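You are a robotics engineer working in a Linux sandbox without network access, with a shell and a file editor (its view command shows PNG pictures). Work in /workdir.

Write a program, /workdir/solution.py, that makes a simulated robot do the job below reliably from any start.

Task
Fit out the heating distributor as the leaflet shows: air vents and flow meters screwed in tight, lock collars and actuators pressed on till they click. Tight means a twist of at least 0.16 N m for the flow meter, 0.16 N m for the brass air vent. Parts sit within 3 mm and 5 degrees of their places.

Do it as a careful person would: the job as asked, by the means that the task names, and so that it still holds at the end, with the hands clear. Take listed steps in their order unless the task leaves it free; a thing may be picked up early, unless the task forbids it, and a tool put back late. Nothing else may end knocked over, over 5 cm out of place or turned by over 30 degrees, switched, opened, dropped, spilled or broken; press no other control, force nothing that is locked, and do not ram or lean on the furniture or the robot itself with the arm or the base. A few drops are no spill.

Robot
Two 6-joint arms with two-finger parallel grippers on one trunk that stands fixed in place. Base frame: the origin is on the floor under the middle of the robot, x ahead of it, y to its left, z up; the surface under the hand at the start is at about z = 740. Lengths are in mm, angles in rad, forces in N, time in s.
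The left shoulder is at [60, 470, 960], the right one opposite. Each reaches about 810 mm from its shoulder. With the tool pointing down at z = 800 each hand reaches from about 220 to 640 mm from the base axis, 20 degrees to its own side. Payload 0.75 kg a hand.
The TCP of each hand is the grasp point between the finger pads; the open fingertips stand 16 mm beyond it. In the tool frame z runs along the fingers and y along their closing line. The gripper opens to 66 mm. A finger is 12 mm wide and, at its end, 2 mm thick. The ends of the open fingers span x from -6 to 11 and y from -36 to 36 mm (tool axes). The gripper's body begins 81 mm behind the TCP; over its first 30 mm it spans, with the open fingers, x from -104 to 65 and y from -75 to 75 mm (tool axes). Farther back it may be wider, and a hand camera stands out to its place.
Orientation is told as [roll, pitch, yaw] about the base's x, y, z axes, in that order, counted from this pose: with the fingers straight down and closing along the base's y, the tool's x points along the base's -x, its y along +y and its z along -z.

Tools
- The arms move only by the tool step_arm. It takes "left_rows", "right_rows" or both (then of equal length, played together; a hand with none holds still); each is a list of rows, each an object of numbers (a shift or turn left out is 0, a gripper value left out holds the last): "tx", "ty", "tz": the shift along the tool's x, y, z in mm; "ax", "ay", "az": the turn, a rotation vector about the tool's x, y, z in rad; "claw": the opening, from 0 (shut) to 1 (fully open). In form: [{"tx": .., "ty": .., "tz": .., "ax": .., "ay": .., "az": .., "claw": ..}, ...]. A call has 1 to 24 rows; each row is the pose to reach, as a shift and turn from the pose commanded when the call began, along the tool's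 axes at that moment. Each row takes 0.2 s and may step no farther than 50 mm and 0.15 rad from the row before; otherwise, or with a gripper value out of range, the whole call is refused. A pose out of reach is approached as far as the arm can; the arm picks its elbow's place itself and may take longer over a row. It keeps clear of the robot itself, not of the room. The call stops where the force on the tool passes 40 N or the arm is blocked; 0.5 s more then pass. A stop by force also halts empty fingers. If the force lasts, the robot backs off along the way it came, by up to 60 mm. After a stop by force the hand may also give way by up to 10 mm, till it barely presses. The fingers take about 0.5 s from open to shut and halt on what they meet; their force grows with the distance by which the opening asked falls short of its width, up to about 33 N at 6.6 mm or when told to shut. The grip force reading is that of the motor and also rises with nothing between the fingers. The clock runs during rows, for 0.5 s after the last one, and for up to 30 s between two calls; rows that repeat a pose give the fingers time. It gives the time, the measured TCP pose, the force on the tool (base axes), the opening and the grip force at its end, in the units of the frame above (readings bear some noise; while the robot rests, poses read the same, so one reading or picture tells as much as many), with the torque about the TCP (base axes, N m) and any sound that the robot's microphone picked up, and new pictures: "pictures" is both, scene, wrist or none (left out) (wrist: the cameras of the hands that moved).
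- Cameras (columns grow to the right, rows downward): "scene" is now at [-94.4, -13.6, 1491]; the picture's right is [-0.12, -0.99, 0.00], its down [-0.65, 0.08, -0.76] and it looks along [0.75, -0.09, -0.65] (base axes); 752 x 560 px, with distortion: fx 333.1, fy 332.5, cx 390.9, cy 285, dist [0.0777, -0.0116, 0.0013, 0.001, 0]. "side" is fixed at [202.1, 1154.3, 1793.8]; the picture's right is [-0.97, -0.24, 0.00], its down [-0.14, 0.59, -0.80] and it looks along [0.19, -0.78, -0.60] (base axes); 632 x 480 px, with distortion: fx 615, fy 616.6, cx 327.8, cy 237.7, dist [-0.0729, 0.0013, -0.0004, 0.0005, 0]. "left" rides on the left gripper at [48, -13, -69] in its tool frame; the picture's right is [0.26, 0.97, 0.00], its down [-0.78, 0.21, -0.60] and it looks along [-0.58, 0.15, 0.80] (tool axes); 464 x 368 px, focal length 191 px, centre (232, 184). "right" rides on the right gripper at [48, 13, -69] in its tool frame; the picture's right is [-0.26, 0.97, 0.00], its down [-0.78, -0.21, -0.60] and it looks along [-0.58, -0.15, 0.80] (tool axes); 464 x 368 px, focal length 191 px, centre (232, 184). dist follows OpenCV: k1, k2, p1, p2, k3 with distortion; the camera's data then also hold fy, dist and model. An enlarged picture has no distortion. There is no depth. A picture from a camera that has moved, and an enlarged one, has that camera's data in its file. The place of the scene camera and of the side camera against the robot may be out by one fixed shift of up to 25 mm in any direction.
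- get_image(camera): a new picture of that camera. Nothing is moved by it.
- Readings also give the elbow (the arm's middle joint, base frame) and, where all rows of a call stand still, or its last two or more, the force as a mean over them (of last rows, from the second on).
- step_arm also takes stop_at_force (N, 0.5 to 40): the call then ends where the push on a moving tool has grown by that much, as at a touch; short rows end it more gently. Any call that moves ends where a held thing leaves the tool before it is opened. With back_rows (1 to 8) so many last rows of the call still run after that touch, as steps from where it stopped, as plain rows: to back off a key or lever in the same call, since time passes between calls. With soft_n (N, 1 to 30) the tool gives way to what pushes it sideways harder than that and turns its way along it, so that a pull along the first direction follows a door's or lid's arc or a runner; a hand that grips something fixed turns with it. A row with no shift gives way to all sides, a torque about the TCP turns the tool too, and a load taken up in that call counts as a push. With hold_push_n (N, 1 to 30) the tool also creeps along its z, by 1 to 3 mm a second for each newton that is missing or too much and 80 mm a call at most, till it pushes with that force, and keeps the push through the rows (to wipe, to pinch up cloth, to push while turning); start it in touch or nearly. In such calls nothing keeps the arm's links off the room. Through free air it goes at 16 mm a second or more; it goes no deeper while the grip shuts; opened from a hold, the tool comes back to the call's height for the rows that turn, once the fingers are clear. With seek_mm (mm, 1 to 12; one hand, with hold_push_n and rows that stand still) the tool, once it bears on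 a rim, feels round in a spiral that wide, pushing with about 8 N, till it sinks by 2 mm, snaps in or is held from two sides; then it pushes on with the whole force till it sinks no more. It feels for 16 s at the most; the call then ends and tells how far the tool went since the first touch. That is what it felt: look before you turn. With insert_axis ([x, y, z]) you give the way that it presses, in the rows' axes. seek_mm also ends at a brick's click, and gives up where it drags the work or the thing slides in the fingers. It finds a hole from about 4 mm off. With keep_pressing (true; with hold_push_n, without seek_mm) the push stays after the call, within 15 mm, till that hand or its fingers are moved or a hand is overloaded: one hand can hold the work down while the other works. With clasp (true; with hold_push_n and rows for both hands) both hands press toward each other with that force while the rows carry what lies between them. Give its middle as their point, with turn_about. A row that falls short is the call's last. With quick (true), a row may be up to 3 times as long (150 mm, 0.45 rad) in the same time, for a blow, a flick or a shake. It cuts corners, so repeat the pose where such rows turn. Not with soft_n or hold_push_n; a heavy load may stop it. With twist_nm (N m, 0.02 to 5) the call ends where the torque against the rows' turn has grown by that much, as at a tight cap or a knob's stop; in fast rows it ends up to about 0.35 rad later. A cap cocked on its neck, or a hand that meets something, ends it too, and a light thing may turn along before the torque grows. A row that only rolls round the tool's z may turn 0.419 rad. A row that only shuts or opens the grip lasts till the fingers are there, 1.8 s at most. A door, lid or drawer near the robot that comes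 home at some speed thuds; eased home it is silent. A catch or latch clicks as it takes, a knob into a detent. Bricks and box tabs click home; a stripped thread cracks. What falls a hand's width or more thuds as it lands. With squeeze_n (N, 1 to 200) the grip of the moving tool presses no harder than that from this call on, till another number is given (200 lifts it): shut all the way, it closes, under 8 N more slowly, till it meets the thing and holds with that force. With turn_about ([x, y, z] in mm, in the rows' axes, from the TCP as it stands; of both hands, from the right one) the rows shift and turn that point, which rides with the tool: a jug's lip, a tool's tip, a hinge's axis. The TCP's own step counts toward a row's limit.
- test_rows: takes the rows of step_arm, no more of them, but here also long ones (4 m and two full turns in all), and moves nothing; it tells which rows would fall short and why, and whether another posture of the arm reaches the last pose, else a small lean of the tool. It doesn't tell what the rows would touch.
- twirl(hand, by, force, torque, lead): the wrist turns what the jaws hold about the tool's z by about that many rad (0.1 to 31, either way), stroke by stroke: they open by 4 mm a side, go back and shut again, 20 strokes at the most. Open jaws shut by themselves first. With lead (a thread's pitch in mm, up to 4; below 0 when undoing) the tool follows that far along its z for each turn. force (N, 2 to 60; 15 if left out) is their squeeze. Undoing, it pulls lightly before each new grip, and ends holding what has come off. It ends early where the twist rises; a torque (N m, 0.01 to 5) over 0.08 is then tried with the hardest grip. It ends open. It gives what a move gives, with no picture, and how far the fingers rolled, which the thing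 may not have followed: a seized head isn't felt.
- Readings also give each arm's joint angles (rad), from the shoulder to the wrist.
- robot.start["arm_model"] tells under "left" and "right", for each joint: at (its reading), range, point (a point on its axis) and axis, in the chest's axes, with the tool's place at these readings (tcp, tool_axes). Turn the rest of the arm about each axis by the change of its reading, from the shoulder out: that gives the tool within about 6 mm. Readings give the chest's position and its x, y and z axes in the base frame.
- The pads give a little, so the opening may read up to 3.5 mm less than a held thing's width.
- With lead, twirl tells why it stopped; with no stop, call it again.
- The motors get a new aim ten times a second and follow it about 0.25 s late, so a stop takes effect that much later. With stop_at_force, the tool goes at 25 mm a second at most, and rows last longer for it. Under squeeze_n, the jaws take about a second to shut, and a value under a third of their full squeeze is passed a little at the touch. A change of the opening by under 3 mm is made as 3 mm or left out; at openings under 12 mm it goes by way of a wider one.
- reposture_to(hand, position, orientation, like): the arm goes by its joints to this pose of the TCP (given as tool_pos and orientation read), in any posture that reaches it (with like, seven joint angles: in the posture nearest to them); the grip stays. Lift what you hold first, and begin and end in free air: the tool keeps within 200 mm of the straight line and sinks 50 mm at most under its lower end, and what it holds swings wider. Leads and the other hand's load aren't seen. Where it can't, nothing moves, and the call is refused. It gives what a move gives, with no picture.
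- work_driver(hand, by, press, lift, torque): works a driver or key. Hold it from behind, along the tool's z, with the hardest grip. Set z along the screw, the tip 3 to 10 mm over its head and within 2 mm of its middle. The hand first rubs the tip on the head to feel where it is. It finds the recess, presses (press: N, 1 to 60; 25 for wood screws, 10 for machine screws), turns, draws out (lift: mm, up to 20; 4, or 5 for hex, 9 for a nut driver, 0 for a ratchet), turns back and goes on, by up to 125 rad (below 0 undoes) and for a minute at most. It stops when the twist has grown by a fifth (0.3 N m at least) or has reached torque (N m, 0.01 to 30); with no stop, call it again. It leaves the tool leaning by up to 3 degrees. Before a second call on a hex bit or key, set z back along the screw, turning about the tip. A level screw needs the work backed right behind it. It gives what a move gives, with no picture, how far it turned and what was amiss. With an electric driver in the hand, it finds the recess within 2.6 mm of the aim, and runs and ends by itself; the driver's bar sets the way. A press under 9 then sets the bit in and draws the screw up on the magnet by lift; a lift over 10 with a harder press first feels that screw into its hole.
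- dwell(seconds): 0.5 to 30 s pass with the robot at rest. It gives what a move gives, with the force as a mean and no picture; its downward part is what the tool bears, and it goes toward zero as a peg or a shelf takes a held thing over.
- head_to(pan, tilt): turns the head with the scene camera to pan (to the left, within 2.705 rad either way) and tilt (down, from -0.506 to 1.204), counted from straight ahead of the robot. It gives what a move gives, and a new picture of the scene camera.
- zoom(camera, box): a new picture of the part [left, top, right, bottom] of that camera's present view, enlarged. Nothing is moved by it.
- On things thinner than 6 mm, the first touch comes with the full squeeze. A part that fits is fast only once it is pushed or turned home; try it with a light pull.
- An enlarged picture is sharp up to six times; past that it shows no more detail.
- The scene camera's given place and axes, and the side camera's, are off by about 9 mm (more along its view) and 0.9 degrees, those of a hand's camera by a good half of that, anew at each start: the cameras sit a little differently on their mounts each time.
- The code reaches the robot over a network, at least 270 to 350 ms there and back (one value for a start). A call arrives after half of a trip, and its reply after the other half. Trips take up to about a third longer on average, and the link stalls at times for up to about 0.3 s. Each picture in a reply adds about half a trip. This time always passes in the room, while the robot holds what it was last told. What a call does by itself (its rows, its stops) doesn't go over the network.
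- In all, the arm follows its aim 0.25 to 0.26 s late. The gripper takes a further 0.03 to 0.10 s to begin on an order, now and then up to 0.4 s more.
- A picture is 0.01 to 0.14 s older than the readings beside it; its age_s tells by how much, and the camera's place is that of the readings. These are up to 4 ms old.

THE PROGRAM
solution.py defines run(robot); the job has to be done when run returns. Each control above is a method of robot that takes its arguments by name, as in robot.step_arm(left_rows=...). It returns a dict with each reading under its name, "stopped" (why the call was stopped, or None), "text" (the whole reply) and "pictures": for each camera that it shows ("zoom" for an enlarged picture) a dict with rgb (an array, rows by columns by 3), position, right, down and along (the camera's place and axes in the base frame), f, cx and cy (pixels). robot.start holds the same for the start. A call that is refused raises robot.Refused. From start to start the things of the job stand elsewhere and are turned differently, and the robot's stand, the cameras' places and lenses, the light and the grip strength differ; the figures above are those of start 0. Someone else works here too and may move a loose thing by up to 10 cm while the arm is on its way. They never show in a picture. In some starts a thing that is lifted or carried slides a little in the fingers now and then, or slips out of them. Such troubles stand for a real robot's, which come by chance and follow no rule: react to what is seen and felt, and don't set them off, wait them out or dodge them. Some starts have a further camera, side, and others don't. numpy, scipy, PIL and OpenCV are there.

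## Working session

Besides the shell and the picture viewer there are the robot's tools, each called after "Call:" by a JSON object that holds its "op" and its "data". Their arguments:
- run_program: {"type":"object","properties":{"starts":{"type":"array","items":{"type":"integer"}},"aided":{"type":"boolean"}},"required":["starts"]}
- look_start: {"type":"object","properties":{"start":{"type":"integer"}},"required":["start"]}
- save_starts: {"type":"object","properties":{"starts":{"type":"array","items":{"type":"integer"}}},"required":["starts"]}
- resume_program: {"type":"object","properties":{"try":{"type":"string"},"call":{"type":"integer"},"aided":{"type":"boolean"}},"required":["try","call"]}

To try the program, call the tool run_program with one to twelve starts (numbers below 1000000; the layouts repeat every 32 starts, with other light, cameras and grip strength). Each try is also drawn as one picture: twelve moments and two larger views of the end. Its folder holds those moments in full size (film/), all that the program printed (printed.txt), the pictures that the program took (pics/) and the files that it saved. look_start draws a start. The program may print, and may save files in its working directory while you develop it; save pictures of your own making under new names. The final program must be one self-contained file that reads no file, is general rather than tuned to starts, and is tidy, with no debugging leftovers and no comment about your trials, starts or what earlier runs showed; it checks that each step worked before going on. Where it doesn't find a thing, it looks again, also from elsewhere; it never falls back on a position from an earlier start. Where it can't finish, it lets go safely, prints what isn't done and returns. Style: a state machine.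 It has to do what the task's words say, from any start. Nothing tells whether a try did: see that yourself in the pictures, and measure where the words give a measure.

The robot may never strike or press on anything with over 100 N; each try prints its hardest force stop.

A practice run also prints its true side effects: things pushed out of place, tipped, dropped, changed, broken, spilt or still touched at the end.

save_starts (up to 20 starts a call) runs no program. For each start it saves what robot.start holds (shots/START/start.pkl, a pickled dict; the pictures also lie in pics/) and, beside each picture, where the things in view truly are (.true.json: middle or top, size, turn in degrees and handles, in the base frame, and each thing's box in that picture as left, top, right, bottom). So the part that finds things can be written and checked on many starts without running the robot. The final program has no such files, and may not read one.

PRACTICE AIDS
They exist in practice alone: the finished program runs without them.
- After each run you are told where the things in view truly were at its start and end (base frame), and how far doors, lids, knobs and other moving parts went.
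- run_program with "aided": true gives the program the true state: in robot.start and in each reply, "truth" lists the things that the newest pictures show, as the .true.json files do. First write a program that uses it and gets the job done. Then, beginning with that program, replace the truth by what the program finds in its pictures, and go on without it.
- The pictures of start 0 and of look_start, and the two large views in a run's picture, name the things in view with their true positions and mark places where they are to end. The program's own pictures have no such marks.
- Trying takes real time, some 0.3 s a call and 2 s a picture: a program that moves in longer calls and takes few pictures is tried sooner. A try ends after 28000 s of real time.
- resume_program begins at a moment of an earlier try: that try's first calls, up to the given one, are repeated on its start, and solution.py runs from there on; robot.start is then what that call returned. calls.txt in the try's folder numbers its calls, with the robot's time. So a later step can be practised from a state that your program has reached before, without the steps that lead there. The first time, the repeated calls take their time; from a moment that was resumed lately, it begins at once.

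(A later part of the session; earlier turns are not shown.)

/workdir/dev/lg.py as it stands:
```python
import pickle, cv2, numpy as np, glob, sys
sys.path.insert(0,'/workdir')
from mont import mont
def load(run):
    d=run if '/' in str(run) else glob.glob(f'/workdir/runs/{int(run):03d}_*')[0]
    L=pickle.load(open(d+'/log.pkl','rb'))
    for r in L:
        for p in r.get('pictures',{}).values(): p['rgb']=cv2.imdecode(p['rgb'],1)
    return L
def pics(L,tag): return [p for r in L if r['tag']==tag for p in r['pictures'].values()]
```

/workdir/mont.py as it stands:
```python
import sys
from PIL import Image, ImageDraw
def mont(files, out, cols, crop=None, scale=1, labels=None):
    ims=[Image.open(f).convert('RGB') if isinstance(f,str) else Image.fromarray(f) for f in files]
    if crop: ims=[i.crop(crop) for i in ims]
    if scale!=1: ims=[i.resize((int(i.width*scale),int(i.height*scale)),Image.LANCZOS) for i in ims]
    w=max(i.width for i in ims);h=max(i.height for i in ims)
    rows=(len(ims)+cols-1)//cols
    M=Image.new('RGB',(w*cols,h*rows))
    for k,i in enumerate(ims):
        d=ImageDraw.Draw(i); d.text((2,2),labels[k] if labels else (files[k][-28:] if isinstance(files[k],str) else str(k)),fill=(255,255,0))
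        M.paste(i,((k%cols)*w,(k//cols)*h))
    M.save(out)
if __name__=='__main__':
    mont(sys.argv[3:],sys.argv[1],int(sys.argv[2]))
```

View /workdir/m.png

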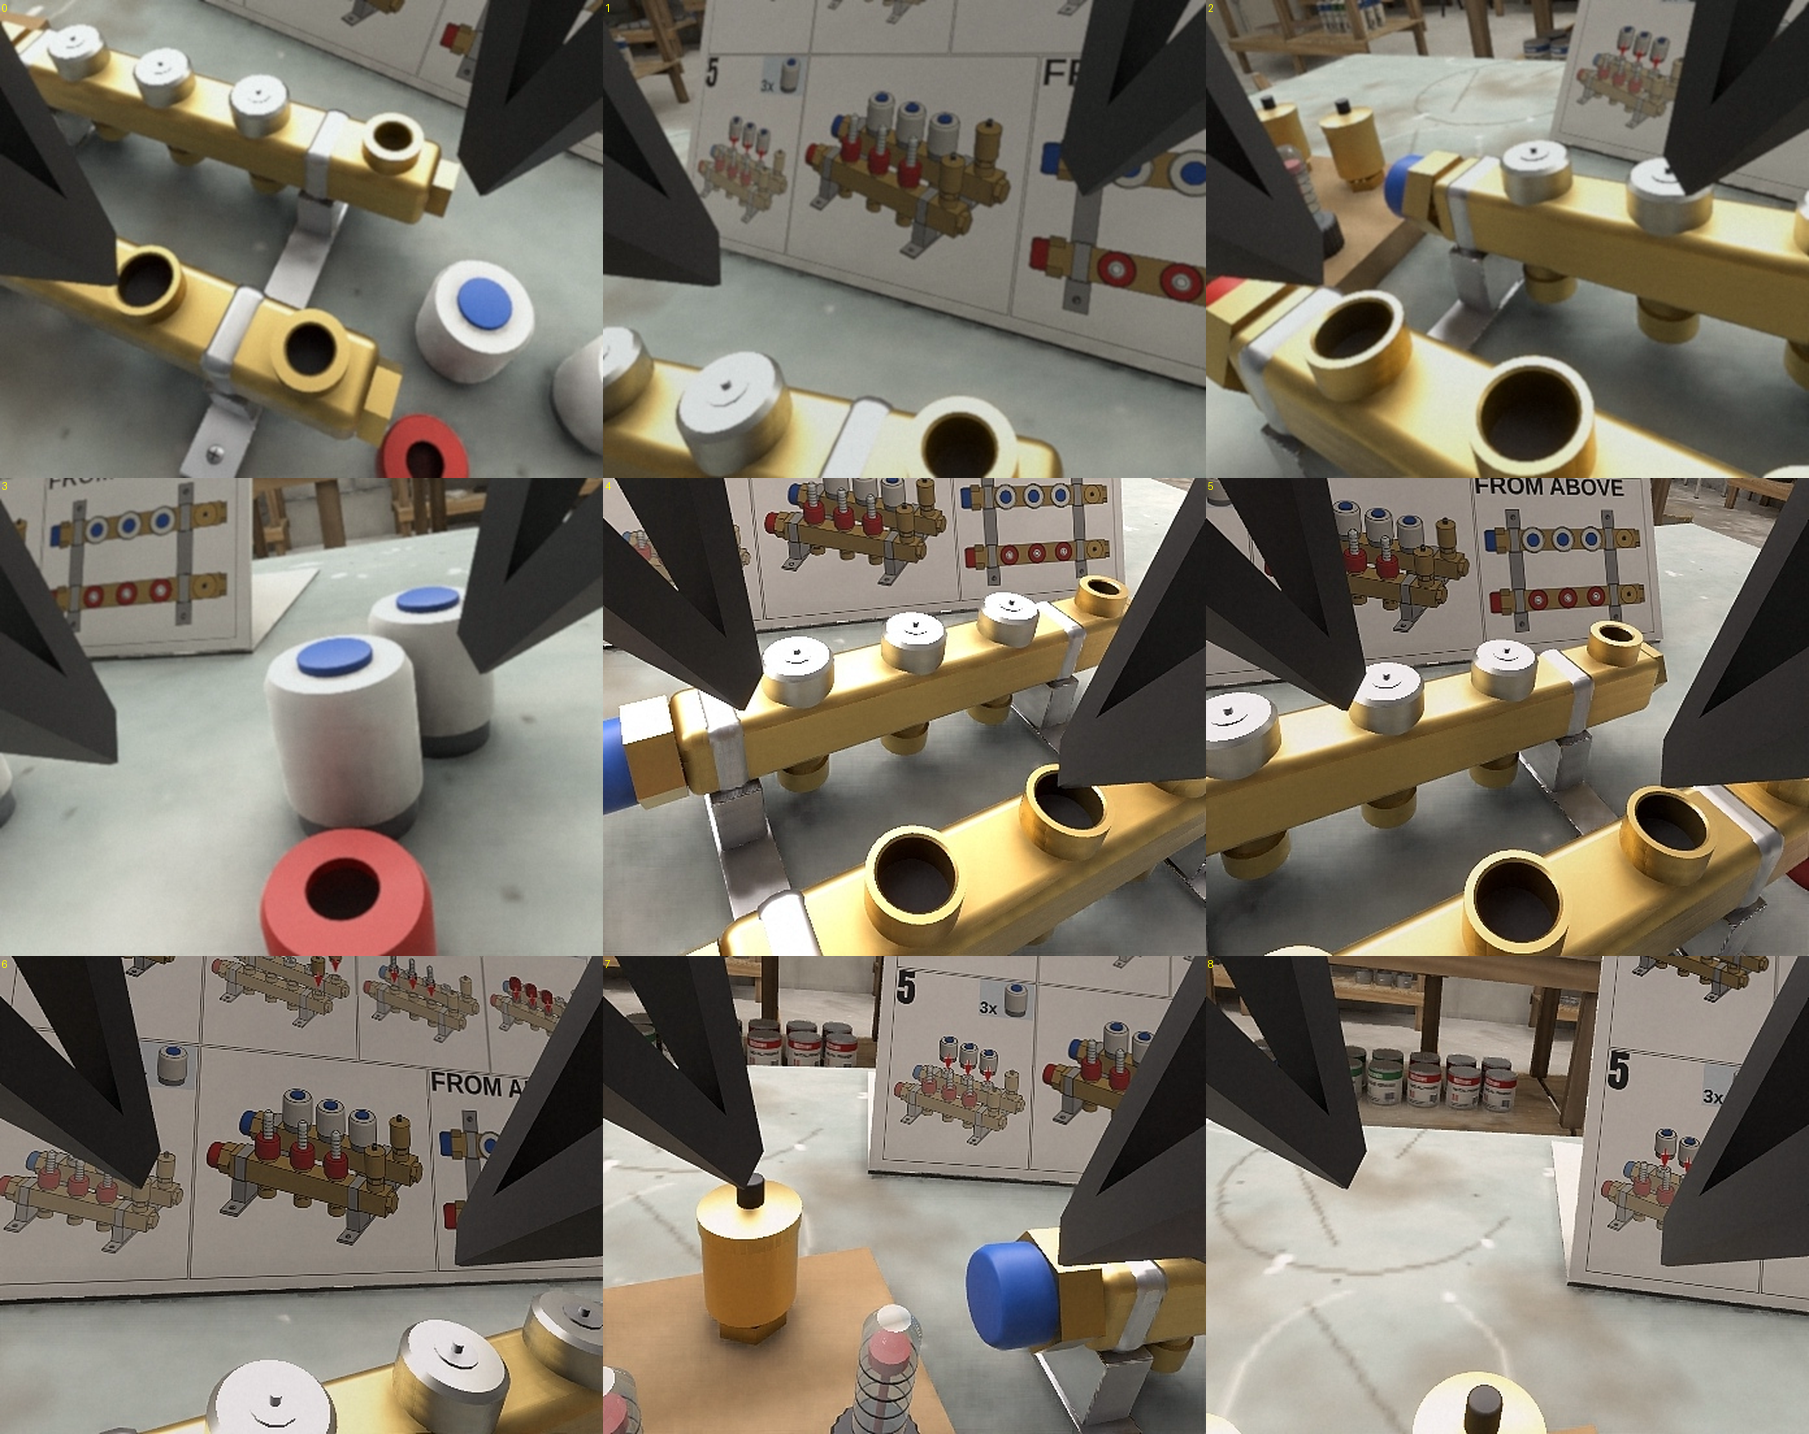

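```bash
cd /workdir/dev; cat > p0_base.py <<'EOF'
import itertools
from dataclasses import dataclass, field

import cv2
import numpy as np
from scipy.spatial import ConvexHull
from scipy.spatial.transform import Rotation

# ---------------------------------------------------------------------------
# Poses (4 x 4 matrices; mm and rad)
# ---------------------------------------------------------------------------

UP = np.array([0.0, 0.0, 1.0])


def rot(vector):
    return cv2.Rodrigues(np.asarray(vector, float))[0]


def rotvec(matrix):
    return Rotation.from_matrix(matrix).as_rotvec()


def frame(position=(0, 0, 0), axes=np.eye(3)):
    pose = np.eye(4)
    pose[:3, :3], pose[:3, 3] = axes, position
    return pose


def inv(pose):
    return frame(-pose[:3, :3].T @ pose[:3, 3], pose[:3, :3].T)


def apply(pose, points):
    return np.asarray(points, float) @ pose[:3, :3].T + pose[:3, 3]


def nudge(pose, step, pivot=None):
    """The pose shifted by step[:3] and turned by step[3:] about the pivot (its origin by default)."""
    pivot = pose[:3, 3] if pivot is None else pivot
    turn = rot(step[3:])
    return frame(pivot + step[:3] + turn @ (pose[:3, 3] - pivot), turn @ pose[:3, :3])


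def gap(pose, goal):
    """The step that nudges pose onto goal."""
    return np.r_[goal[:3, 3] - pose[:3, 3], rotvec(goal[:3, :3] @ pose[:3, :3].T)]


def raised(pose, height):
    return frame(UP * height) @ pose


def norm(vectors):
    return np.linalg.norm(vectors, axis=-1)


def unit(vectors):
    return vectors / np.maximum(norm(vectors), 1e-9)[..., None]

EOF
cat > p1_solid.py <<'EOF'

# ---------------------------------------------------------------------------
# Solids: every thing is modelled as a list of convex pieces
# ---------------------------------------------------------------------------

# How a material looks: darkness, yellowness, redness.
LOOKS = {
    "unknown": (0, 0.05, 0), "steel": (0, 0, 0), "white": (-0.1, 0, 0), "glass": (0, 0.05, 0.05),
    "brass": (0, 0.65, 0.15), "wood": (0, 0.45, 0.25), "red": (0.2, 0.55, 1.1), "blue": (0.1, -0.8, -0.35),
    "grey": (0.7, 0, 0), "black": (1.0, 0, 0), "hole": (1.2, 0.4, 0.15),
}


class Solid:
    """The convex hull of some points. Its edges count with `weight` in a fit (0: it only hides things)."""

    def __init__(self, points, material, weight=1.0):
        hull = ConvexHull(points)
        self.points = hull.points[hull.vertices]
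        self.look, self.weight = np.array(LOOKS[material], float), weight
        self.planes = np.unique(hull.equations.round(6), axis=0)
        self.centre = (self.points.min(0) + self.points.max(0)) / 2
        self.radius = norm(self.points - self.centre).max()
        face, corner = np.nonzero(hull.neighbors > np.arange(len(hull.neighbors))[:, None])
        normals = hull.equations[np.c_[face, hull.neighbors[face, corner]], :3]
        ends = hull.points[hull.simplices[face[:, None], (corner[:, None] + [1, 2]) % 3]]
        bend = (normals[:, 0] * normals[:, 1]).sum(1)
        real = bend < 0.9999
        self.ends, self.normals, self.sharp = ends[real], normals[real], bend[real] < 0.85

    def entry(self, eye, rays):
        """How far each unit ray from the eye runs before it enters the solid (inf where it misses)."""
        distance = np.full(len(rays), np.inf)
        offset = self.centre - eye
        near = np.flatnonzero(offset @ offset - (rays @ offset) ** 2 < self.radius ** 2)
        slope = rays[near] @ self.planes[:, :3].T
        cross = -(self.planes[:, :3] @ eye + self.planes[:, 3]) / np.where(slope == 0, 1e-12, slope)
        enter = np.where(slope < 0, cross, -np.inf).max(1)
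        leave = np.where(slope >= 0, cross, np.inf).min(1)
        distance[near] = np.where((enter < leave) & (enter > 0), enter, np.inf)
        return distance

    def outline(self, eye):
        """The edges that can show from the eye: the contour and the sharp creases."""
        facing = (self.normals * (eye - self.ends[:, :1])).sum(2) > 0
        return self.ends[(facing[:, 0] != facing[:, 1]) | (self.sharp & facing.any(1))]


def turned(profile, at=(0, 0, 0), sides=36, phase=0.0):
    """The points of a body of revolution about z; the profile is a list of (radius, height)."""
    angles = phase + np.arange(sides) * 2 * np.pi / sides
    return np.array([(r * np.cos(a), r * np.sin(a), h) for r, h in profile for a in angles]) + at


def rod(radius, low, high, at=(0, 0, 0), **options):
    return turned([(radius, low), (radius, high)], at, **options)


def box(xs, ys, zs):
    return np.array(list(itertools.product(xs, ys, zs)), float)


def along_y(points, x, z):
    """Lays points that were built along z down along y."""
    return points[:, [0, 2, 1]] + (x, 0, z)


def rounded(half_width, half_height, corner, low, high):
    """A bar along z with rounded long edges."""
    angles = np.arange(7) * np.pi / 12
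    return np.array([(sx * (half_width - corner + corner * np.cos(a)), sy * (half_height - corner + corner * np.sin(a)), h)
                     for sx in (-1, 1) for sy in (-1, 1) for a in angles for h in (low, high)])

EOF
cat > p2_vision.py <<'EOF'

# ---------------------------------------------------------------------------
# Vision: fitting the edges of a model to a picture
# ---------------------------------------------------------------------------

def sample(image, pixels):
    """The image's colours at pixel positions of any shape."""
    flat = pixels.reshape(-1, 2).astype(np.float32)
    padded = np.resize(flat, (len(flat) // 1000 + 1, 1000, 2))
    values = cv2.remap(image, padded, None, cv2.INTER_LINEAR, borderMode=cv2.BORDER_REPLICATE)
    return values.reshape(-1, 3)[:len(flat)].reshape(*pixels.shape[:-1], 3)


def look_of(rgb):
    """Darkness, yellowness and redness, as in LOOKS."""
    red, green, blue = np.moveaxis(rgb, -1, 0)
    level = (red + green + blue) / 3 + 12
    return np.stack([-np.log(level / 160), ((red + green) / 2 - blue) / level, (red - green) / level], -1)


class Picture:
    """A picture without distortion, and the camera's pose as the robot gives it."""

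    def __init__(self, data):
        self.focal = np.array([data["f"], data.get("fy", data["f"])], float)
        self.centre = np.array([data["cx"], data["cy"]], float) - 0.5
        rgb = np.asarray(data["rgb"])
        if data.get("dist") is not None:
            matrix = np.r_[np.c_[np.diag(self.focal), self.centre], [UP]]
            rgb = cv2.undistort(rgb, matrix, np.array(data["dist"], float))
        self.rgb = rgb.astype(np.float32)
        self.smooth = cv2.GaussianBlur(self.rgb, (0, 0), 0.7)
        self.size = np.array(rgb.shape[1::-1])
        axes = np.array([data["right"], data["down"], data["along"]], float).T
        self.given = frame(data["position"], Rotation.from_matrix(axes).as_matrix())

    def project(self, points):
        return points[..., :2] / np.maximum(points[..., 2:], 1.0) * self.focal + self.centre

    def rays(self, pixels):
        flat = (pixels - self.centre) / self.focal
        return unit(np.concatenate([flat, np.ones_like(flat[..., :1])], -1))

    def shows(self, pixels, border=3):
        return ((pixels > border) & (pixels < self.size - 1 - border)).all(-1)


def cast(bodies, rays):
    """Distance to, and look of, what each ray meets first; bodies are (solids, pose in the camera's frame)."""
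    distance, look = np.full(len(rays), np.inf), np.tile(LOOKS["unknown"], (len(rays), 1))
    for solids, pose in bodies:
        eye, local = inv(pose)[:3, 3], rays @ pose[:3, :3]
        for solid in solids:
            entry = solid.entry(eye, local)
            nearer = entry < distance
            distance[nearer], look[nearer] = entry[nearer], solid.look
    return distance, look


class Edges:
    """Points on the visible edges of some solids, with the change of look expected across each."""

    def __init__(self, picture, solids, pose, others=(), spacing=5.0):
        self.picture = picture
        eye = inv(pose)[:3, 3]
        outlines = [(solid.outline(eye), solid.weight) for solid in solids if solid.weight]
        ends = np.concatenate([outline for outline, _ in outlines])
        weight = np.concatenate([np.full(len(outline), w) for outline, w in outlines])
        seen = apply(pose, ends)
        length = np.minimum(norm(np.diff(picture.project(seen), axis=1))[:, 0], 1500) * (seen[..., 2].max(1) > 20)
        total = np.cumsum(length)
        marks = np.arange(spacing / 2, total[-1], spacing)
        edge = np.searchsorted(total, marks)
        span = ends[edge, 1] - ends[edge, 0]
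        points = ends[edge, 1] - span * ((total[edge] - marks) / length[edge])[:, None]
        seen = apply(pose, points)
        keep = picture.shows(picture.project(seen)) & (seen[:, 2] > 20)
        self.points, self.tangents, self.weight = points[keep], unit(span[keep]), weight[edge][keep]
        pixels, normals, seen = self.place(pose)
        distance, look = cast([(solids, pose), *others], picture.rays(np.r_[pixels + 0.7 * normals, pixels - 0.7 * normals]))
        distance, look = distance.reshape(2, -1), look.reshape(2, -1, 3)
        slack = 1.0 + 4.0 * norm(seen) / picture.focal[0]
        keep = (distance.min(0) > norm(seen) - 3 * slack) & (distance.max(0) > norm(seen) - slack)
        self.points, self.tangents, self.weight = self.points[keep], self.tangents[keep], self.weight[keep]
        change = (look[0] - look[1])[keep]
        self.plain = norm(change) < 0.25
        self.change = unit(change)
        self.weight = self.weight * np.where(self.plain, 0.5, 1.0)

    def place(self, pose):
        """Pixels, edge normals in the picture, and points in the camera's frame."""
        seen = apply(pose, self.points)
        pixels = self.picture.project(seen)
        along = unit(self.picture.project(seen + 0.05 * self.tangents @ pose[:3, :3].T) - pixels)
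        return pixels, along[:, ::-1] * (-1, 1), seen

    def agreement(self, step):
        """From 0 to 1: how well a step in look (samples by anything by 3) is the expected one."""
        signed = (step * self.change[:, None]).sum(-1)
        return np.clip(np.where(self.plain[:, None], norm(step) * 2.5, signed * 3.0), 0, 1)

    def scores(self, points, normals, blur):
        """The mean agreement for each of many placings (samples by placings by 3) of these edges."""
        looks = cv2.GaussianBlur(look_of(self.picture.rgb), (0, 0), blur)
        pixels = self.picture.project(points)
        step = sample(looks, pixels + 1.2 * blur * normals) - sample(looks, pixels - 1.2 * blur * normals)
        weight = self.weight * np.where(self.plain, 0.3, 1.0)
        return weight @ (self.agreement(step) * self.picture.shows(pixels, 0)) / max(weight.sum(), 1e-9)

    def probe(self, pose, reach):
        """Finds the picture's edges across each sample: their offsets (px) and how well each agrees."""
        self.pixels, self.normals, _ = self.place(pose)
        steps = np.arange(-reach - 2, reach + 2.1, 0.5)
        line = self.pixels[:, None] + steps[:, None] * self.normals[:, None]
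        side = self.normals[:, None, ::-1] * (-1.5, 1.5)
        colours = sum(sample(self.picture.smooth, line + k * side) for k in (-1, 0, 1)) / 3
        slope = norm(colours[:, 2:] - colours[:, :-2])
        before, here, after = slope[:, 2:-4], slope[:, 3:-3], slope[:, 4:-2]
        peak = (here > before) & (here >= after) & (here > 3)
        self.offsets = steps[4:-4] + peak * 0.25 * (after - before) / np.maximum(2 * here - before - after, 1e-6)
        looks = look_of(colours)
        sharpness = here / (here + 0.25 * slope.max(1, keepdims=True) + 3)
        self.quality = peak * sharpness * self.agreement(looks[:, 8:] - looks[:, :-8])

    def residuals(self, pose, spread):
        """For each sample: the offset to its likeliest edge (px), and how much that edge is believed."""
        moved = ((self.picture.project(apply(pose, self.points)) - self.pixels) * self.normals).sum(1)
        offsets = self.offsets - moved[:, None]
        belief = self.quality * np.exp(-0.5 * (offsets / spread) ** 2)
        best = np.arange(len(belief)), belief.argmax(1)
        return offsets[best], belief[best]

    def jacobian(self, pose, pivot):
        """The samples' motion across their edges (px) for a nudge of the pose about the pivot."""
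        seen = apply(pose, self.points)
        pull = self.normals * self.picture.focal / seen[:, 2:]
        pull = np.c_[pull, -(pull * seen[:, :2]).sum(1) / seen[:, 2]]
        return np.c_[pull, np.cross(seen - pivot, pull)]


@dataclass
class Fit:
    pose: np.ndarray          # of the model, in the camera's frame
    score: float              # share of the model's edges that the pictures bear out
    count: int                # edge samples in view
    information: np.ndarray   # what the pictures tell about a nudge about the pivot


def fit(pictures, solids, pose, pivot, prior, others=(), reach=8.0, start=None):
    """Fits a model to pictures taken from one place.

    The pose, and the pivot about which the covariance `prior` of its nudge holds, are in the camera's frame.
    `reach` is how far (px of the first picture) its edges may lie from where the start puts them.
    """
    stiffness = np.linalg.inv(prior)
    held, current = apply(inv(pose), pivot), pose if start is None else start
    for spreads in (np.geomspace(reach / 2, 1.5, 7), np.geomspace(2.0, 1.0, 4), (1.0, 0.8, 0.8)):
        views = [Edges(picture, solids, current, others) for picture in pictures]
        views = [view for view in views if len(view.points) > 5]
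        if not views:
            return Fit(pose, 0.0, 0, np.zeros((6, 6)))
        zooms = [np.sqrt(view.picture.focal[0] / pictures[0].focal[0]) for view in views]
        for view, zoom in zip(views, zooms):
            view.probe(current, np.ceil(2 * spreads[0] * zoom) + 1)
        for spread in spreads:
            centre = apply(current, held)
            information, pull, support = np.zeros((6, 6)), np.zeros(6), 0.0
            for view, zoom in zip(views, zooms):
                offset, belief = view.residuals(current, spread * zoom)
                rows = view.jacobian(current, centre)
                weighted = rows.T * (view.weight * belief / (spread * zoom) ** 2)
                information, pull = information + weighted @ rows, pull + weighted @ offset
                support += view.weight @ belief
            drift = np.r_[centre - pivot, gap(pose, current)[3:]]
            current = nudge(current, np.linalg.solve(information + stiffness, pull - stiffness @ drift), centre)
    return Fit(current, support / sum(view.weight.sum() for view in views),
               sum(len(view.points) for view in views), information)


def search(pictures, solids, pose, pivot, prior, others=(), tries=1500, keep=4):
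    """Like fit, for a pose that may be far off: tries many nudges drawn from the prior first."""
    edges = Edges(pictures[0], solids, pose, others)
    edges = Edges(pictures[0], solids, pose, others, spacing=max(3.0, len(edges.points) / 50))
    if len(edges.points) < 10:
        return Fit(pose, 0.0, 0, np.zeros((6, 6)))
    random = np.random.default_rng(0)
    _, normals, seen = edges.place(pose)
    root, stiffness = np.linalg.cholesky(prior), np.linalg.inv(prior)
    steps = np.zeros((1, 6))
    for scale, blur in ((1.2, 4.0), (0.4, 3.0), (0.15, 2.0)):
        steps = np.r_[steps, np.resize(steps, (tries, 6)) + scale * random.normal(size=(tries, 6)) @ root.T]
        points = np.einsum("kij,nj->nki", Rotation.from_rotvec(steps[:, 3:]).as_matrix(), seen - pivot)
        points += pivot + steps[:, :3]
        merit = edges.scores(points, normals[:, None], blur) - 0.002 * ((steps @ stiffness) * steps).sum(1)
        order = np.argsort(-merit)[:300]
        pixels, chosen = pictures[0].project(points[:, order]), []
        for k in range(len(order)):
            if len(chosen) < 20 and all(norm(pixels[:, k] - pixels[:, j]).mean() > 1.5 * blur for j in chosen):
                chosen.append(k)
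        steps = steps[order[chosen]]
    fits = [fit(pictures, solids, pose, pivot, prior, others, start=nudge(pose, step, pivot)) for step in steps[:keep]]
    return max(fits, key=lambda found: found.score * min(1.0, found.count / max(f.count for f in fits) + 0.2))


def spread_of(shift, turn, axes=np.eye(3)):
    """A covariance of nudges from deviations along (mm) and about (degrees) the given axes."""
    both = np.kron(np.eye(2), axes)
    return both @ np.diag(np.r_[np.ones(3) * shift, np.radians(np.ones(3) * turn)] ** 2) @ both.T

EOF
cat > dv.py <<'EOF'
from lg import *
for f in ('p0_base','p1_solid','p2_vision'): exec(open(f'/workdir/dev/{f}.py').read())
np.set_printoptions(precision=2,suppress=True,linewidth=200)
def draw(pic,solids,pose,others=(),S=2,col=(0,255,0),base=None,flip=False,spacing=2.5):
    im=cv2.resize(pic.rgb,None,fx=S,fy=S,interpolation=cv2.INTER_CUBIC).clip(0,255).astype('u1') if base is None else base
    e=Edges(pic,solids,pose,others,spacing=spacing)
    for p,pl in zip(e.place(pose)[0],e.plain):
        q=(p+0.5)*S-0.5
        cv2.circle(im,(int(q[0]*16),int(q[1]*16)),10,(255,0,255) if pl else col,-1,cv2.LINE_AA,4)
    return im[::-1,::-1].copy() if flip else im
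def filepic(f):
    import json
    from PIL import Image
    d=json.load(open(f+'.json')); d['rgb']=np.array(Image.open(f+'.png').convert('RGB')); return Picture(d)
EOF
cat > dm.py <<'EOF'
from dv import *
G=dict(a=49,vy=-121.5,top=82,vtop=82,pr=14,ph=11,vr=13,vh=8.3,btop=70,bbot=38,bw=16,bc=4,y0=98,y1=-139,kr=15,ktop=82,kc=1.5,s0=84,s1=-89,sw=5,st=1,
       cr=16,c0=117,c1=134,cc=3,hr=19,h0=102,h1=117,er=13,e1=-149,orr=12,o0=14,o1=26,fx=88,fw=12,ft=2,pin=87,lw=11,lx=12)
def dist(g):
    g=type('G',(),g); S=[]; zc=(g.btop+g.bbot)/2; hh=(g.btop-g.bbot)/2
    for x,cap in ((-g.a,'red'),(g.a,'blue')):
        S.append(Solid(along_y(rounded(g.bw,hh,g.bc,g.y1+2,g.y0-2),x,zc),'brass'))
        for y in (g.s0,g.s1):
            S.append(Solid(along_y(rounded(g.bw+g.st,hh+g.st,g.bc+g.st,y-g.sw,y+g.sw),x,zc),'steel'))
            S.append(Solid(box((x-g.lx,x+g.lx),(y-g.lw,y+g.lw),(g.ft,g.bbot-1)),'steel',0.3))
        S.append(Solid(along_y(turned([(g.cr,g.c0),(g.cr,g.c1-g.cc),(g.cr-g.cc*.3,g.c1-g.cc*.3),(g.cr-g.cc,g.c1)]),x,zc),cap))
        S.append(Solid(along_y(rod(g.hr,g.h0,g.h1,sides=6),x,zc),'brass'))
        S.append(Solid(along_y(rod(g.er,g.e1,g.y1,sides=6),x,zc),'brass'))
        S.append(Solid(rod(g.vr,g.btop,g.vtop,(x,g.vy,0)),'brass'))
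        S.append(Solid(rod(g.vh,g.vtop,g.vtop+.05,(x,g.vy,0)),'hole'))
        for y in (55,0,-55):
            S.append(Solid(rod(g.orr,g.o0,g.o1,(x,y,0)),'brass'))
            if cap=='red':
                S.append(Solid(rod(g.pr,g.btop,g.top,(x,y,0)),'brass'))
                S.append(Solid(rod(g.ph,g.top,g.top+.05,(x,y,0)),'hole'))
            else:
                S.append(Solid(turned([(g.kr,g.btop),(g.kr,g.ktop-g.kc),(g.kr-g.kc,g.ktop)],(x,y,0)),'steel'))
    for y in (g.s0,g.s1):
        S.append(Solid(box((-g.fx,g.fx),(y-g.fw,y+g.fw),(0,g.ft)),'steel'))
    return S
if __name__=='__main__':
    import time
    S=dist(G); L=load(4)
    ps=[Picture(p) for p in pics(L,'dist')]+[filepic('/workdir/runs/001_start0/pics/006_zoom')]
    W=frame((551,-11,740)); out=[]
    for p in ps:
        T=inv(p.given)@W; t=time.time()
        f=search([p],S,T,apply(T,[0,0,60]),spread_of(15,1.5)); print(f.score,f.count,gap(W,p.given@f.pose),time.time()-t)
        out.append(draw(p,S,f.pose))
    mont([out[2],out[0]],'../m.png',1)
EOF
python3 dm.py
```

```text
0.2503681124258873 1867 [-17.82  14.8   44.11   0.     0.     0.01] 0.626211404800415
0.14204954050115093 1397 [-3.95 20.52 19.87 -0.01  0.01 -0.01] 0.4878373146057129
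0.2478358269594964 1994 [-18.41  14.6   42.11   0.     0.     0.01] 0.5849518775939941
```

View /workdir/m.png

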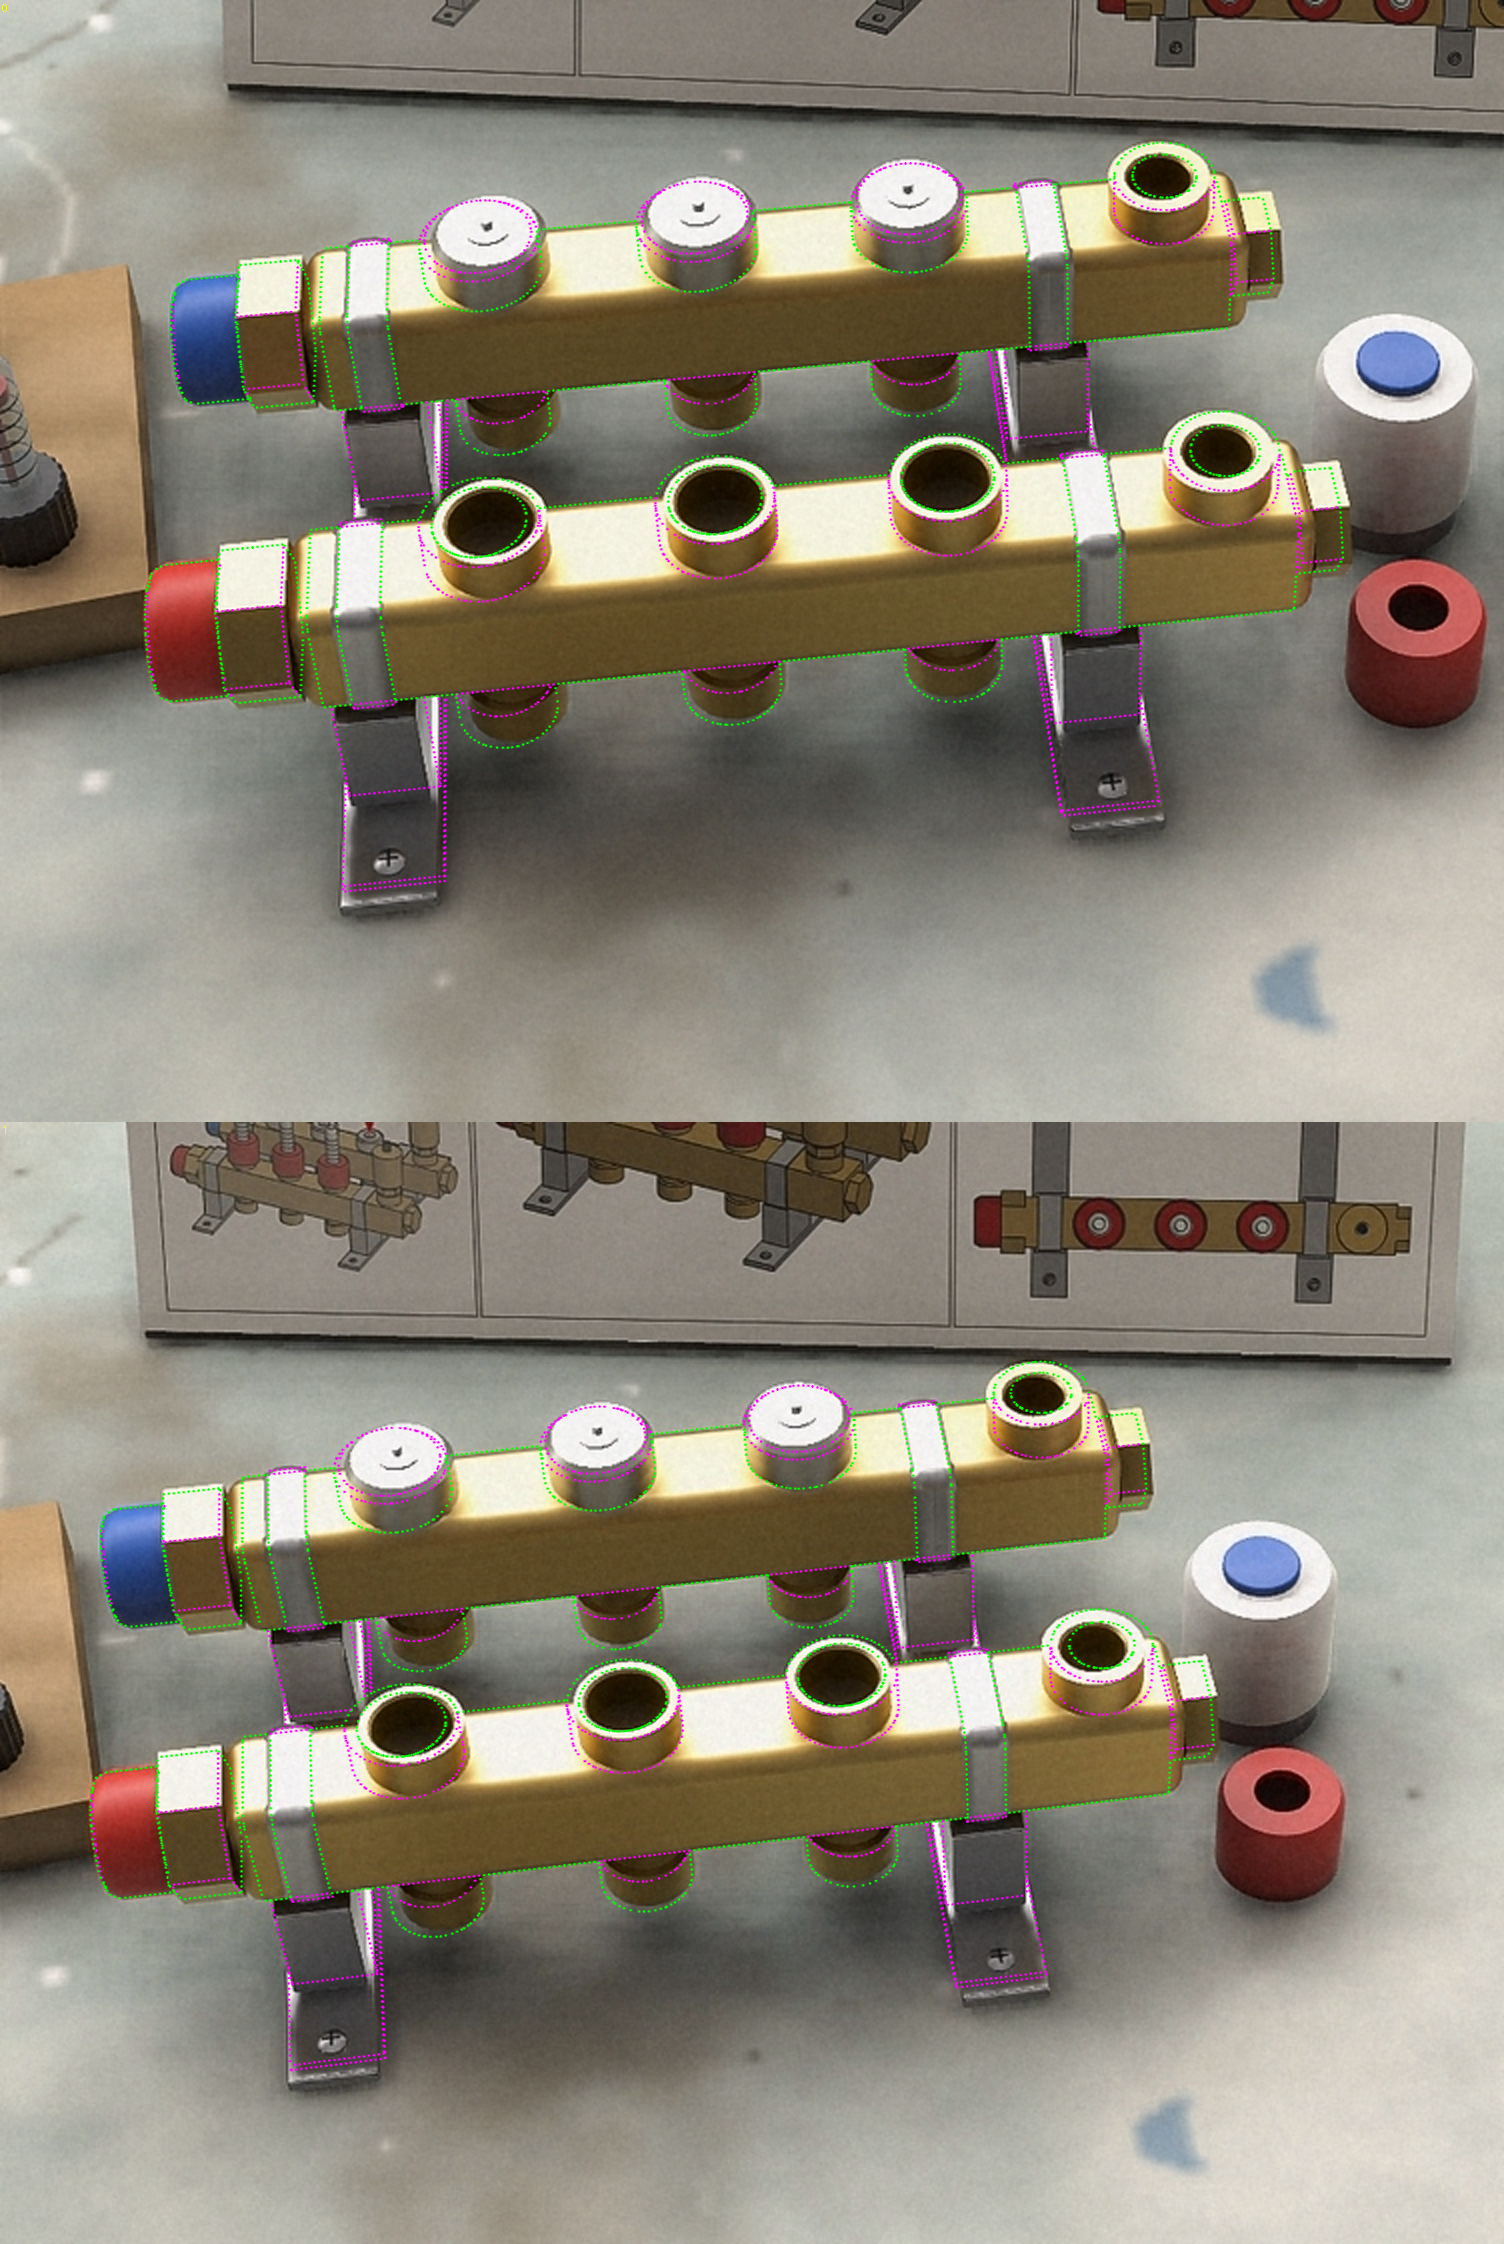

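```bash
cd /workdir/dev; sed -i 's/        self.weight = self.weight \* np.where(self.plain, 0.5, 1.0)/        self.weight = self.weight * np.where(self.plain, 0.5 * (look[0, keep, 0] < 0.5), 1.0)/' p2_vision.py
cat > cal.py <<'EOF'
from dv import *
import json
_S=Solid
class Solid(_S):
    def __init__(s,points,material,weight=1.0):
        s.raw=np.array(points); super().__init__(points,material,weight)
def raw(points,material,weight=1.0): return np.array(points)
def locate(solids,pts):
    """for each point: (index a, index b, t) into concatenated raw points"""
    from scipy.spatial import cKDTree
    A=[];B=[];o=0
    for s in solids:
        t=cKDTree(s.raw); 
        if s.weight: A.append(t.query(s.ends[:,0])[1]+o); B.append(t.query(s.ends[:,1])[1]+o)
        o+=len(s.raw)
    A=np.concatenate(A);B=np.concatenate(B); R=np.concatenate([s.raw for s in solids])
    d=R[B]-R[A]; dd=(d*d).sum(1); out=[]
    t=((pts@d.T)-(R[A]*d).sum(1))/dd; t=t.clip(0,1)
    dist=(pts**2).sum(1)[:,None]-2*(pts@R[A].T)+(R[A]**2).sum(1)-2*t*((pts@d.T)-(R[A]*d).sum(1))+t*t*dd
    k=dist.argmin(1); return A[k],B[k],t[np.arange(len(pts)),k]
def joint(build,G,free,views,spreads,sig=3.0):
    """views: dict(pic,T,others,pivot,key). build(g,mk,key)->list"""
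    for spread in spreads:
        keys={v.get('key') for v in views}
        S={k:build(G,Solid,k) for k in keys}; D={}
        for key in keys:
            R=np.concatenate(build(G,raw,key))
            D[key]=np.stack([(np.concatenate(build({**G,k:G[k]+0.01},raw,key))-R)/0.01 for k in free],-1)
        n=len(free); H=np.eye(n)/sig**2; b=np.zeros(n); keep=[]
        for v in views:
            key=v.get('key')
            e=Edges(v['pic'],S[key],v['T'],v.get('others',()),spacing=4); e.probe(v['T'],np.ceil(2*spread)+1)
            off,bel=e.residuals(v['T'],spread); piv=apply(v['T'],e.points).mean(0)
            J=e.jacobian(v['T'],piv); a,c,t=locate(S[key],e.points)
            dP=D[key][a]*(1-t)[:,None,None]+D[key][c]*t[:,None,None]
            Jg=np.einsum('ni,nik->nk',J[:,:3]@v['T'][:3,:3],dP)
            w=e.weight*bel; v['score']=w.sum()/e.weight.sum()
            Hpp=(J.T*w)@J+np.diag(v.get('damp',[.01]*3+[100]*3)); Hpg=(J.T*w)@Jg; bp=(J.T*w)@off
            H+=(Jg.T*w)@Jg-Hpg.T@np.linalg.solve(Hpp,Hpg); b+=(Jg.T*w)@off-Hpg.T@np.linalg.solve(Hpp,bp)
            keep.append((Hpp,Hpg,bp,piv))
        dg=np.linalg.solve(H,b)
        for k,d in zip(free,dg): G[k]+=d
        for v,(Hpp,Hpg,bp,piv) in zip(views,keep): v['T']=nudge(v['T'],np.linalg.solve(Hpp,bp-Hpg@dg),piv)
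        print(spread,np.mean([v['score'] for v in views]).round(3),np.abs(dg).max().round(2),flush=True)
    sd=np.sqrt(np.diag(np.linalg.inv(H)))
    print({k:(round(float(G[k]),2),round(float(s),2)) for k,s in zip(free,sd)})
def fingers(w,mk=Solid,g=None):
    g=type('G',(),g or FG); out=[]
    for s in (-1,1):
        def sec(z,x0,x1,y0,y1): return box((x0,x1),(s*(w/2+y0),s*(w/2+y1)),(z,))
        a=sec(16,g.t0,g.t1,g.i0,g.o0); m=sec(-34,g.m0,g.m1,g.i1,g.o1); c=sec(-56,-29,31,6.8,28); d=sec(-80,-21,22,7.3,28)
        out+= [mk(np.r_[a,m],'black'),mk(np.r_[m,c,d],'black',0)]
    return out
FG=dict(t0=-3.5,t1=7.5,i0=0,o0=1.2,m0=-19.5,m1=19.5,i1=4.7,o1=23)
MOUNT={h:frame((48,s*13,-69),Rotation.from_matrix(np.array([(-s*.26,.97,0),(-.78,-s*.21,-.6),(-.58,-s*.15,.8)]).T).as_matrix()) for h,s in (('left',-1),('right',1))}
R0=np.diag([-1.,1,-1])
def tool(l,h): return frame(l[h+'_tool_pos'],Rotation.from_euler('xyz',l[h+'_orientation']).as_matrix()@R0)
EOF
cat > c1.py <<'EOF'
from cal import *
import dm
G=dict(dm.G); G.update(sp=53.3,vy=-120,s0=85,s1=-87,X=551,Y=-11,yaw=0,fx=92,y1=-140,e1=-150,
  Cr=17.3,Ch=26,Cq=7.3,Ar=21.3,A0=10,A1=50,A2=53,Ac=19,Ab=19,Ad=11,A3=55,Vr=16.3,V0=21,V1=63,V2=65,V3=72,Vc=4,Vh=11,Fr=13,F0=11,F1=28,Fg=6.5,F2=32,F3=70)
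def build(g,mk,key=None):
    g=type('G',(),g); S=[]; zc=(g.btop+g.bbot)/2; hh=(g.btop-g.bbot)/2
    W=frame((g.X,g.Y,740),rot([0,0,g.yaw/100]))
    def add(p,*a): S.append(mk(apply(W,p),*a))
    for x,cap in ((-g.a,'red'),(g.a,'blue')):
        add(along_y(rounded(g.bw,hh,g.bc,g.y1+2,g.y0-2),x,zc),'brass')
        for y in (g.s0,g.s1):
            add(along_y(rounded(g.bw+g.st,hh+g.st,g.bc+g.st,y-g.sw,y+g.sw),x,zc),'steel')
            add(box((x-g.lx,x+g.lx),(y-g.lw,y+g.lw),(g.ft,g.bbot-1)),'steel',0.3)
        add(along_y(turned([(g.cr,g.c0),(g.cr,g.c1-g.cc),(g.cr-g.cc*.3,g.c1-g.cc*.3),(g.cr-g.cc,g.c1)]),x,zc),cap)
        add(along_y(rod(g.hr,g.h0,g.c0,sides=6),x,zc),'brass')
        add(along_y(rod(g.er,g.e1,g.y1,sides=6),x,zc),'brass')
        add(rod(g.vr,g.btop,g.vtop,(x,g.vy,0)),'brass')
        add(rod(g.vh,g.vtop,g.vtop+.05,(x,g.vy,0)),'hole')
        for y in (g.sp,0,-g.sp):
            add(rod(g.orr,g.o0,g.o1,(x,y,0)),'brass')
            if cap=='red':
                add(rod(g.pr,g.btop,g.top,(x,y,0)),'brass')
                add(rod(g.ph,g.top,g.top+.05,(x,y,0)),'hole')
            else:
                add(turned([(g.kr,g.btop),(g.kr,g.ktop-g.kc),(g.kr-g.kc,g.ktop)],(x,y,0)),'steel')
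    for y in (g.s0,g.s1):
        add(box((-g.fx,g.fx),(y-g.fw,y+g.fw),(0,g.ft)),'steel')
    for x,y in ((491,-183),(489,-335),(386,-388)):
        S.append(mk(rod(g.Cr,0,g.Ch,(x,y,740)),'red')); S.append(mk(rod(g.Cq,g.Ch,g.Ch+.05,(x,y,740)),'hole'))
    for x,y in ((551,-188),(583,-370)):
        at=(x,y,740)
        S+= [mk(rod(g.Ab,0,g.A0,at),'grey'),mk(turned([(g.Ar,g.A0),(g.Ar,g.A1),(g.Ac,g.A2)],at),'white'),mk(rod(g.Ad,g.A2,g.A3,at),'blue')]
    for x,y in ((624,274),(632,204)):
        at=(x,y,751)
        S+= [mk(turned([(g.Vr,g.V0),(g.Vr,g.V1),(g.Vc,g.V2)],at),'brass'),mk(rod(g.Vc,g.V2,g.V3,at),'black')]
    for x,y in ((553,291),(560,231),(567,171)):
        at=(x,y,751)
        S+= [mk(rod(g.Fr,g.F0,g.F1,at),'black'),mk(rod(g.Fg,g.F1,g.F3,at),'glass',0)]
    S.append(mk(apply(frame((594,235,740),rot([0,0,np.radians(-83)])),box((-90,90),(-62,62),(0,22))),'wood',0))
    return S
if __name__=='__main__':
    L=load(4); S=build(G,Solid); views=[]
    ps=[Picture(p) for p in pics(L,'dist')]+[filepic(f'/workdir/runs/001_start0/pics/{k}_zoom') for k in ('006','007','009','010')]
    for p in ps:
        T=inv(p.given); f=search([p],S,T,apply(T,[551,-11,790]),spread_of(15,1.0)); views.append(dict(pic=p,T=f.pose)); print(f.score)
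    for i,r in enumerate(L):
        if r['tag']=='view' and L[i+1]['tag']=='viewz':
            h=list(r['pictures'])[0]; p=Picture(r['pictures'][h]); z=Picture(L[i+1]['pictures']['zoom'])
            mount=inv(tool(r,h))@p.given
            oth=[(fingers(66),inv(mount))]
            T=inv(p.given); f=search([p,z],S,T,inv(mount)[:3,3]-inv(mount)[:3,2]*100,spread_of(10,3),oth,tries=4000)
            true=inv(f.pose)@inv(mount); e=gap(tool(r,h),true)
            print(h,round(f.score,2),f.count,e[:3],np.degrees(e[3:]))
            views+= [dict(pic=p,T=f.pose,others=oth),dict(pic=z,T=f.pose,others=oth)]
    pickle.dump([v['T'] for v in views],open('v.pkl','wb'))
    mont([draw(v['pic'],S,v['T'],v['others'],S=1,flip=True) for v in views[6::2]],'../m.png',4)
    free=[k for k in G if k not in ('h1','pin','Fg','F2','F3','Vh','ft')]
    good=[v for v in views]
    joint(build,G,free,good,(4,4,3,3,2,2,1.5,1.5,1,1,1))
    print([round(v['score'],2) for v in views])
    pickle.dump((G,views),open('c1.pkl','wb'))
EOF
time python3 c1.py
```

```text
0.2541485006320885
0.12174090925664362
0.2524795233203539
0.15920602648738
0.3390268769745342
0.34853401916989574
right 0.27 1831 [ 3.73  3.96 -5.46] [ 0.98  1.26 -0.23]
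right 0.25 1936 [ 4.39  3.42 -5.  ] [ 0.89  0.46 -0.92]
right 0.17 934 [ 2.23  3.7  -2.98] [-0.03 -0.79 -0.35]
right 0.27 1190 [ 3.69  5.47 -3.61] [ 0.7  -0.29 -0.5 ]
right 0.25 482 [ 5.29 -0.24 -8.41] [1.61 0.8  0.51]
right 0.23 826 [ 1.65  0.9  -4.68] [ 1.   -2.09 -0.25]
right 0.21 2163 [ 6.84  2.39 -6.12] [ 1.2   0.16 -0.06]
right 0.25 1521 [ 8.25 -4.77 -3.44] [2.6  0.51 0.84]
right 0.28 529 [ 7.24 -0.31 -6.52] [ 2.32 -1.03  0.51]
right 0.24 1779 [ 6.11  2.   -3.1 ] [ 0.73  0.03 -1.4 ]
right 0.34 611 [ 3.76 -4.26 -2.17] [ 0.6   0.03 -1.37]
left 0.27 2090 [2.17 0.16 3.01] [0.88 1.24 1.66]
left 0.29 2008 [1.32 3.15 2.69] [0.72 1.19 1.82]
left 0.29 1651 [-0.19  7.1   0.92] [0.56 1.96 0.85]
left 0.26 908 [-2.86  3.02  0.81] [0.09 1.41 1.  ]
left 0.27 1068 [-1.93  1.43  8.04] [1.03 3.38 1.94]
left 0.27 382 [-3.11  3.57  6.98] [-0.57  3.22  0.42]
4 0.457 3.78
4 0.507 3.87
3 0.5 1.09
3 0.505 0.64
2 0.476 0.33
2 0.48 0.19
1.5 0.457 0.22
1.5 0.457 0.16
1 0.417 0.15
1 0.42 0.17
1 0.422 0.16
{'a': (49.96, 0.02), 'vy': (-121.68, 0.05), 'top': (80.12, 0.08), 'vtop': (80.87, 0.08), 'pr': (11.84, 0.03), 'ph': (10.49, 0.02), 'vr': (13.45, 0.03), 'vh': (8.87, 0.02), 'btop': (66.82, 0.08), 'bbot': (37.26, 0.09), 'bw': (16.16, 0.04), 'bc': (1.02, 0.14), 'y0': (104.27, 0.08), 'y1': (-144.77, 0.06), 'kr': (13.15, 0.02), 'ktop': (82.82, 0.08), 'kc': (0.01, 0.03), 's0': (87.87, 0.04), 's1': (-90.95, 0.04), 'sw': (5.5, 0.02), 'st': (0.76, 0.04), 'cr': (16.84, 0.04), 'c0': (120.94, 0.05), 'c1': (139.36, 0.1), 'cc': (4.69, 0.22), 'hr': (20.91, 0.04), 'h0': (104.65, 0.06), 'er': (15.02, 0.05), 'e1': (-153.66, 0.06), 'orr': (12.18, 0.04), 'o0': (12.76, 0.11), 'o1': (24.68, 0.12), 'fx': (97.38, 0.11), 'fw': (11.48, 0.03), 'lw': (11.65, 0.09), 'lx': (14.65, 0.13), 'sp': (54.9, 0.03), 'X': (550.17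, 0.05), 'Y': (-9.89, 0.05), 'yaw': (0.09, 0.02), 'Cr': (17.24, 0.03), 'Ch': (25.6, 0.1), 'Cq': (7.44, 0.03), 'Ar': (19.71, 0.05), 'A0': (8.43, 0.09), 'A1': (51.55, 0.1), 'A2': (51.63, 0.11), 'Ac': (15.51, 3.0), 'Ab': (19.82, 0.06), 'Ad': (10.87, 0.05), 'A3': (53.82, 0.1), 'Vr': (16.26, 0.04), 'V0': (21.76, 0.19), 'V1': (59.34, 0.13), 'V2': (61.85, 0.17), 'V3': (70.01, 0.18), 'Vc': (4.35, 0.06), 'Fr': (12.89, 0.04), 'F0': (10.42, 0.16), 'F1': (26.78, 0.17)}
[np.float64(0.5), np.float64(0.19), np.float64(0.51), np.float64(0.49), np.float64(0.47), np.float64(0.51), np.float64(0.41), np.float64(0.41), np.float64(0.4), np.float64(0.38), np.float64(0.36), np.float64(0.32), np.float64(0.37), np.float64(0.35), np.float64(0.38), np.float64(0.4), np.float64(0.37), np.float64(0.4), np.float64(0.39), np.float64(0.38), np.float64(0.44), np.float64(0.48), np.float64(0.44), np.float64(0.5), np.float64(0.42), np.float64(0.41), np.float64(0.51), np.float64(0.41), np.float64(0.46), np.float64(0.42), np.float64(0.46), np.float64(0.44), np.float64(0.47), np.float64(0.47), np.float64(0.44), np.float64(0.34), np.float64(0.5), np.float64(0.47), np.float64(0.45), np.float64(0.33)]
real	2m1.525s
user	2m52.282s
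sys	0m32.950s
```

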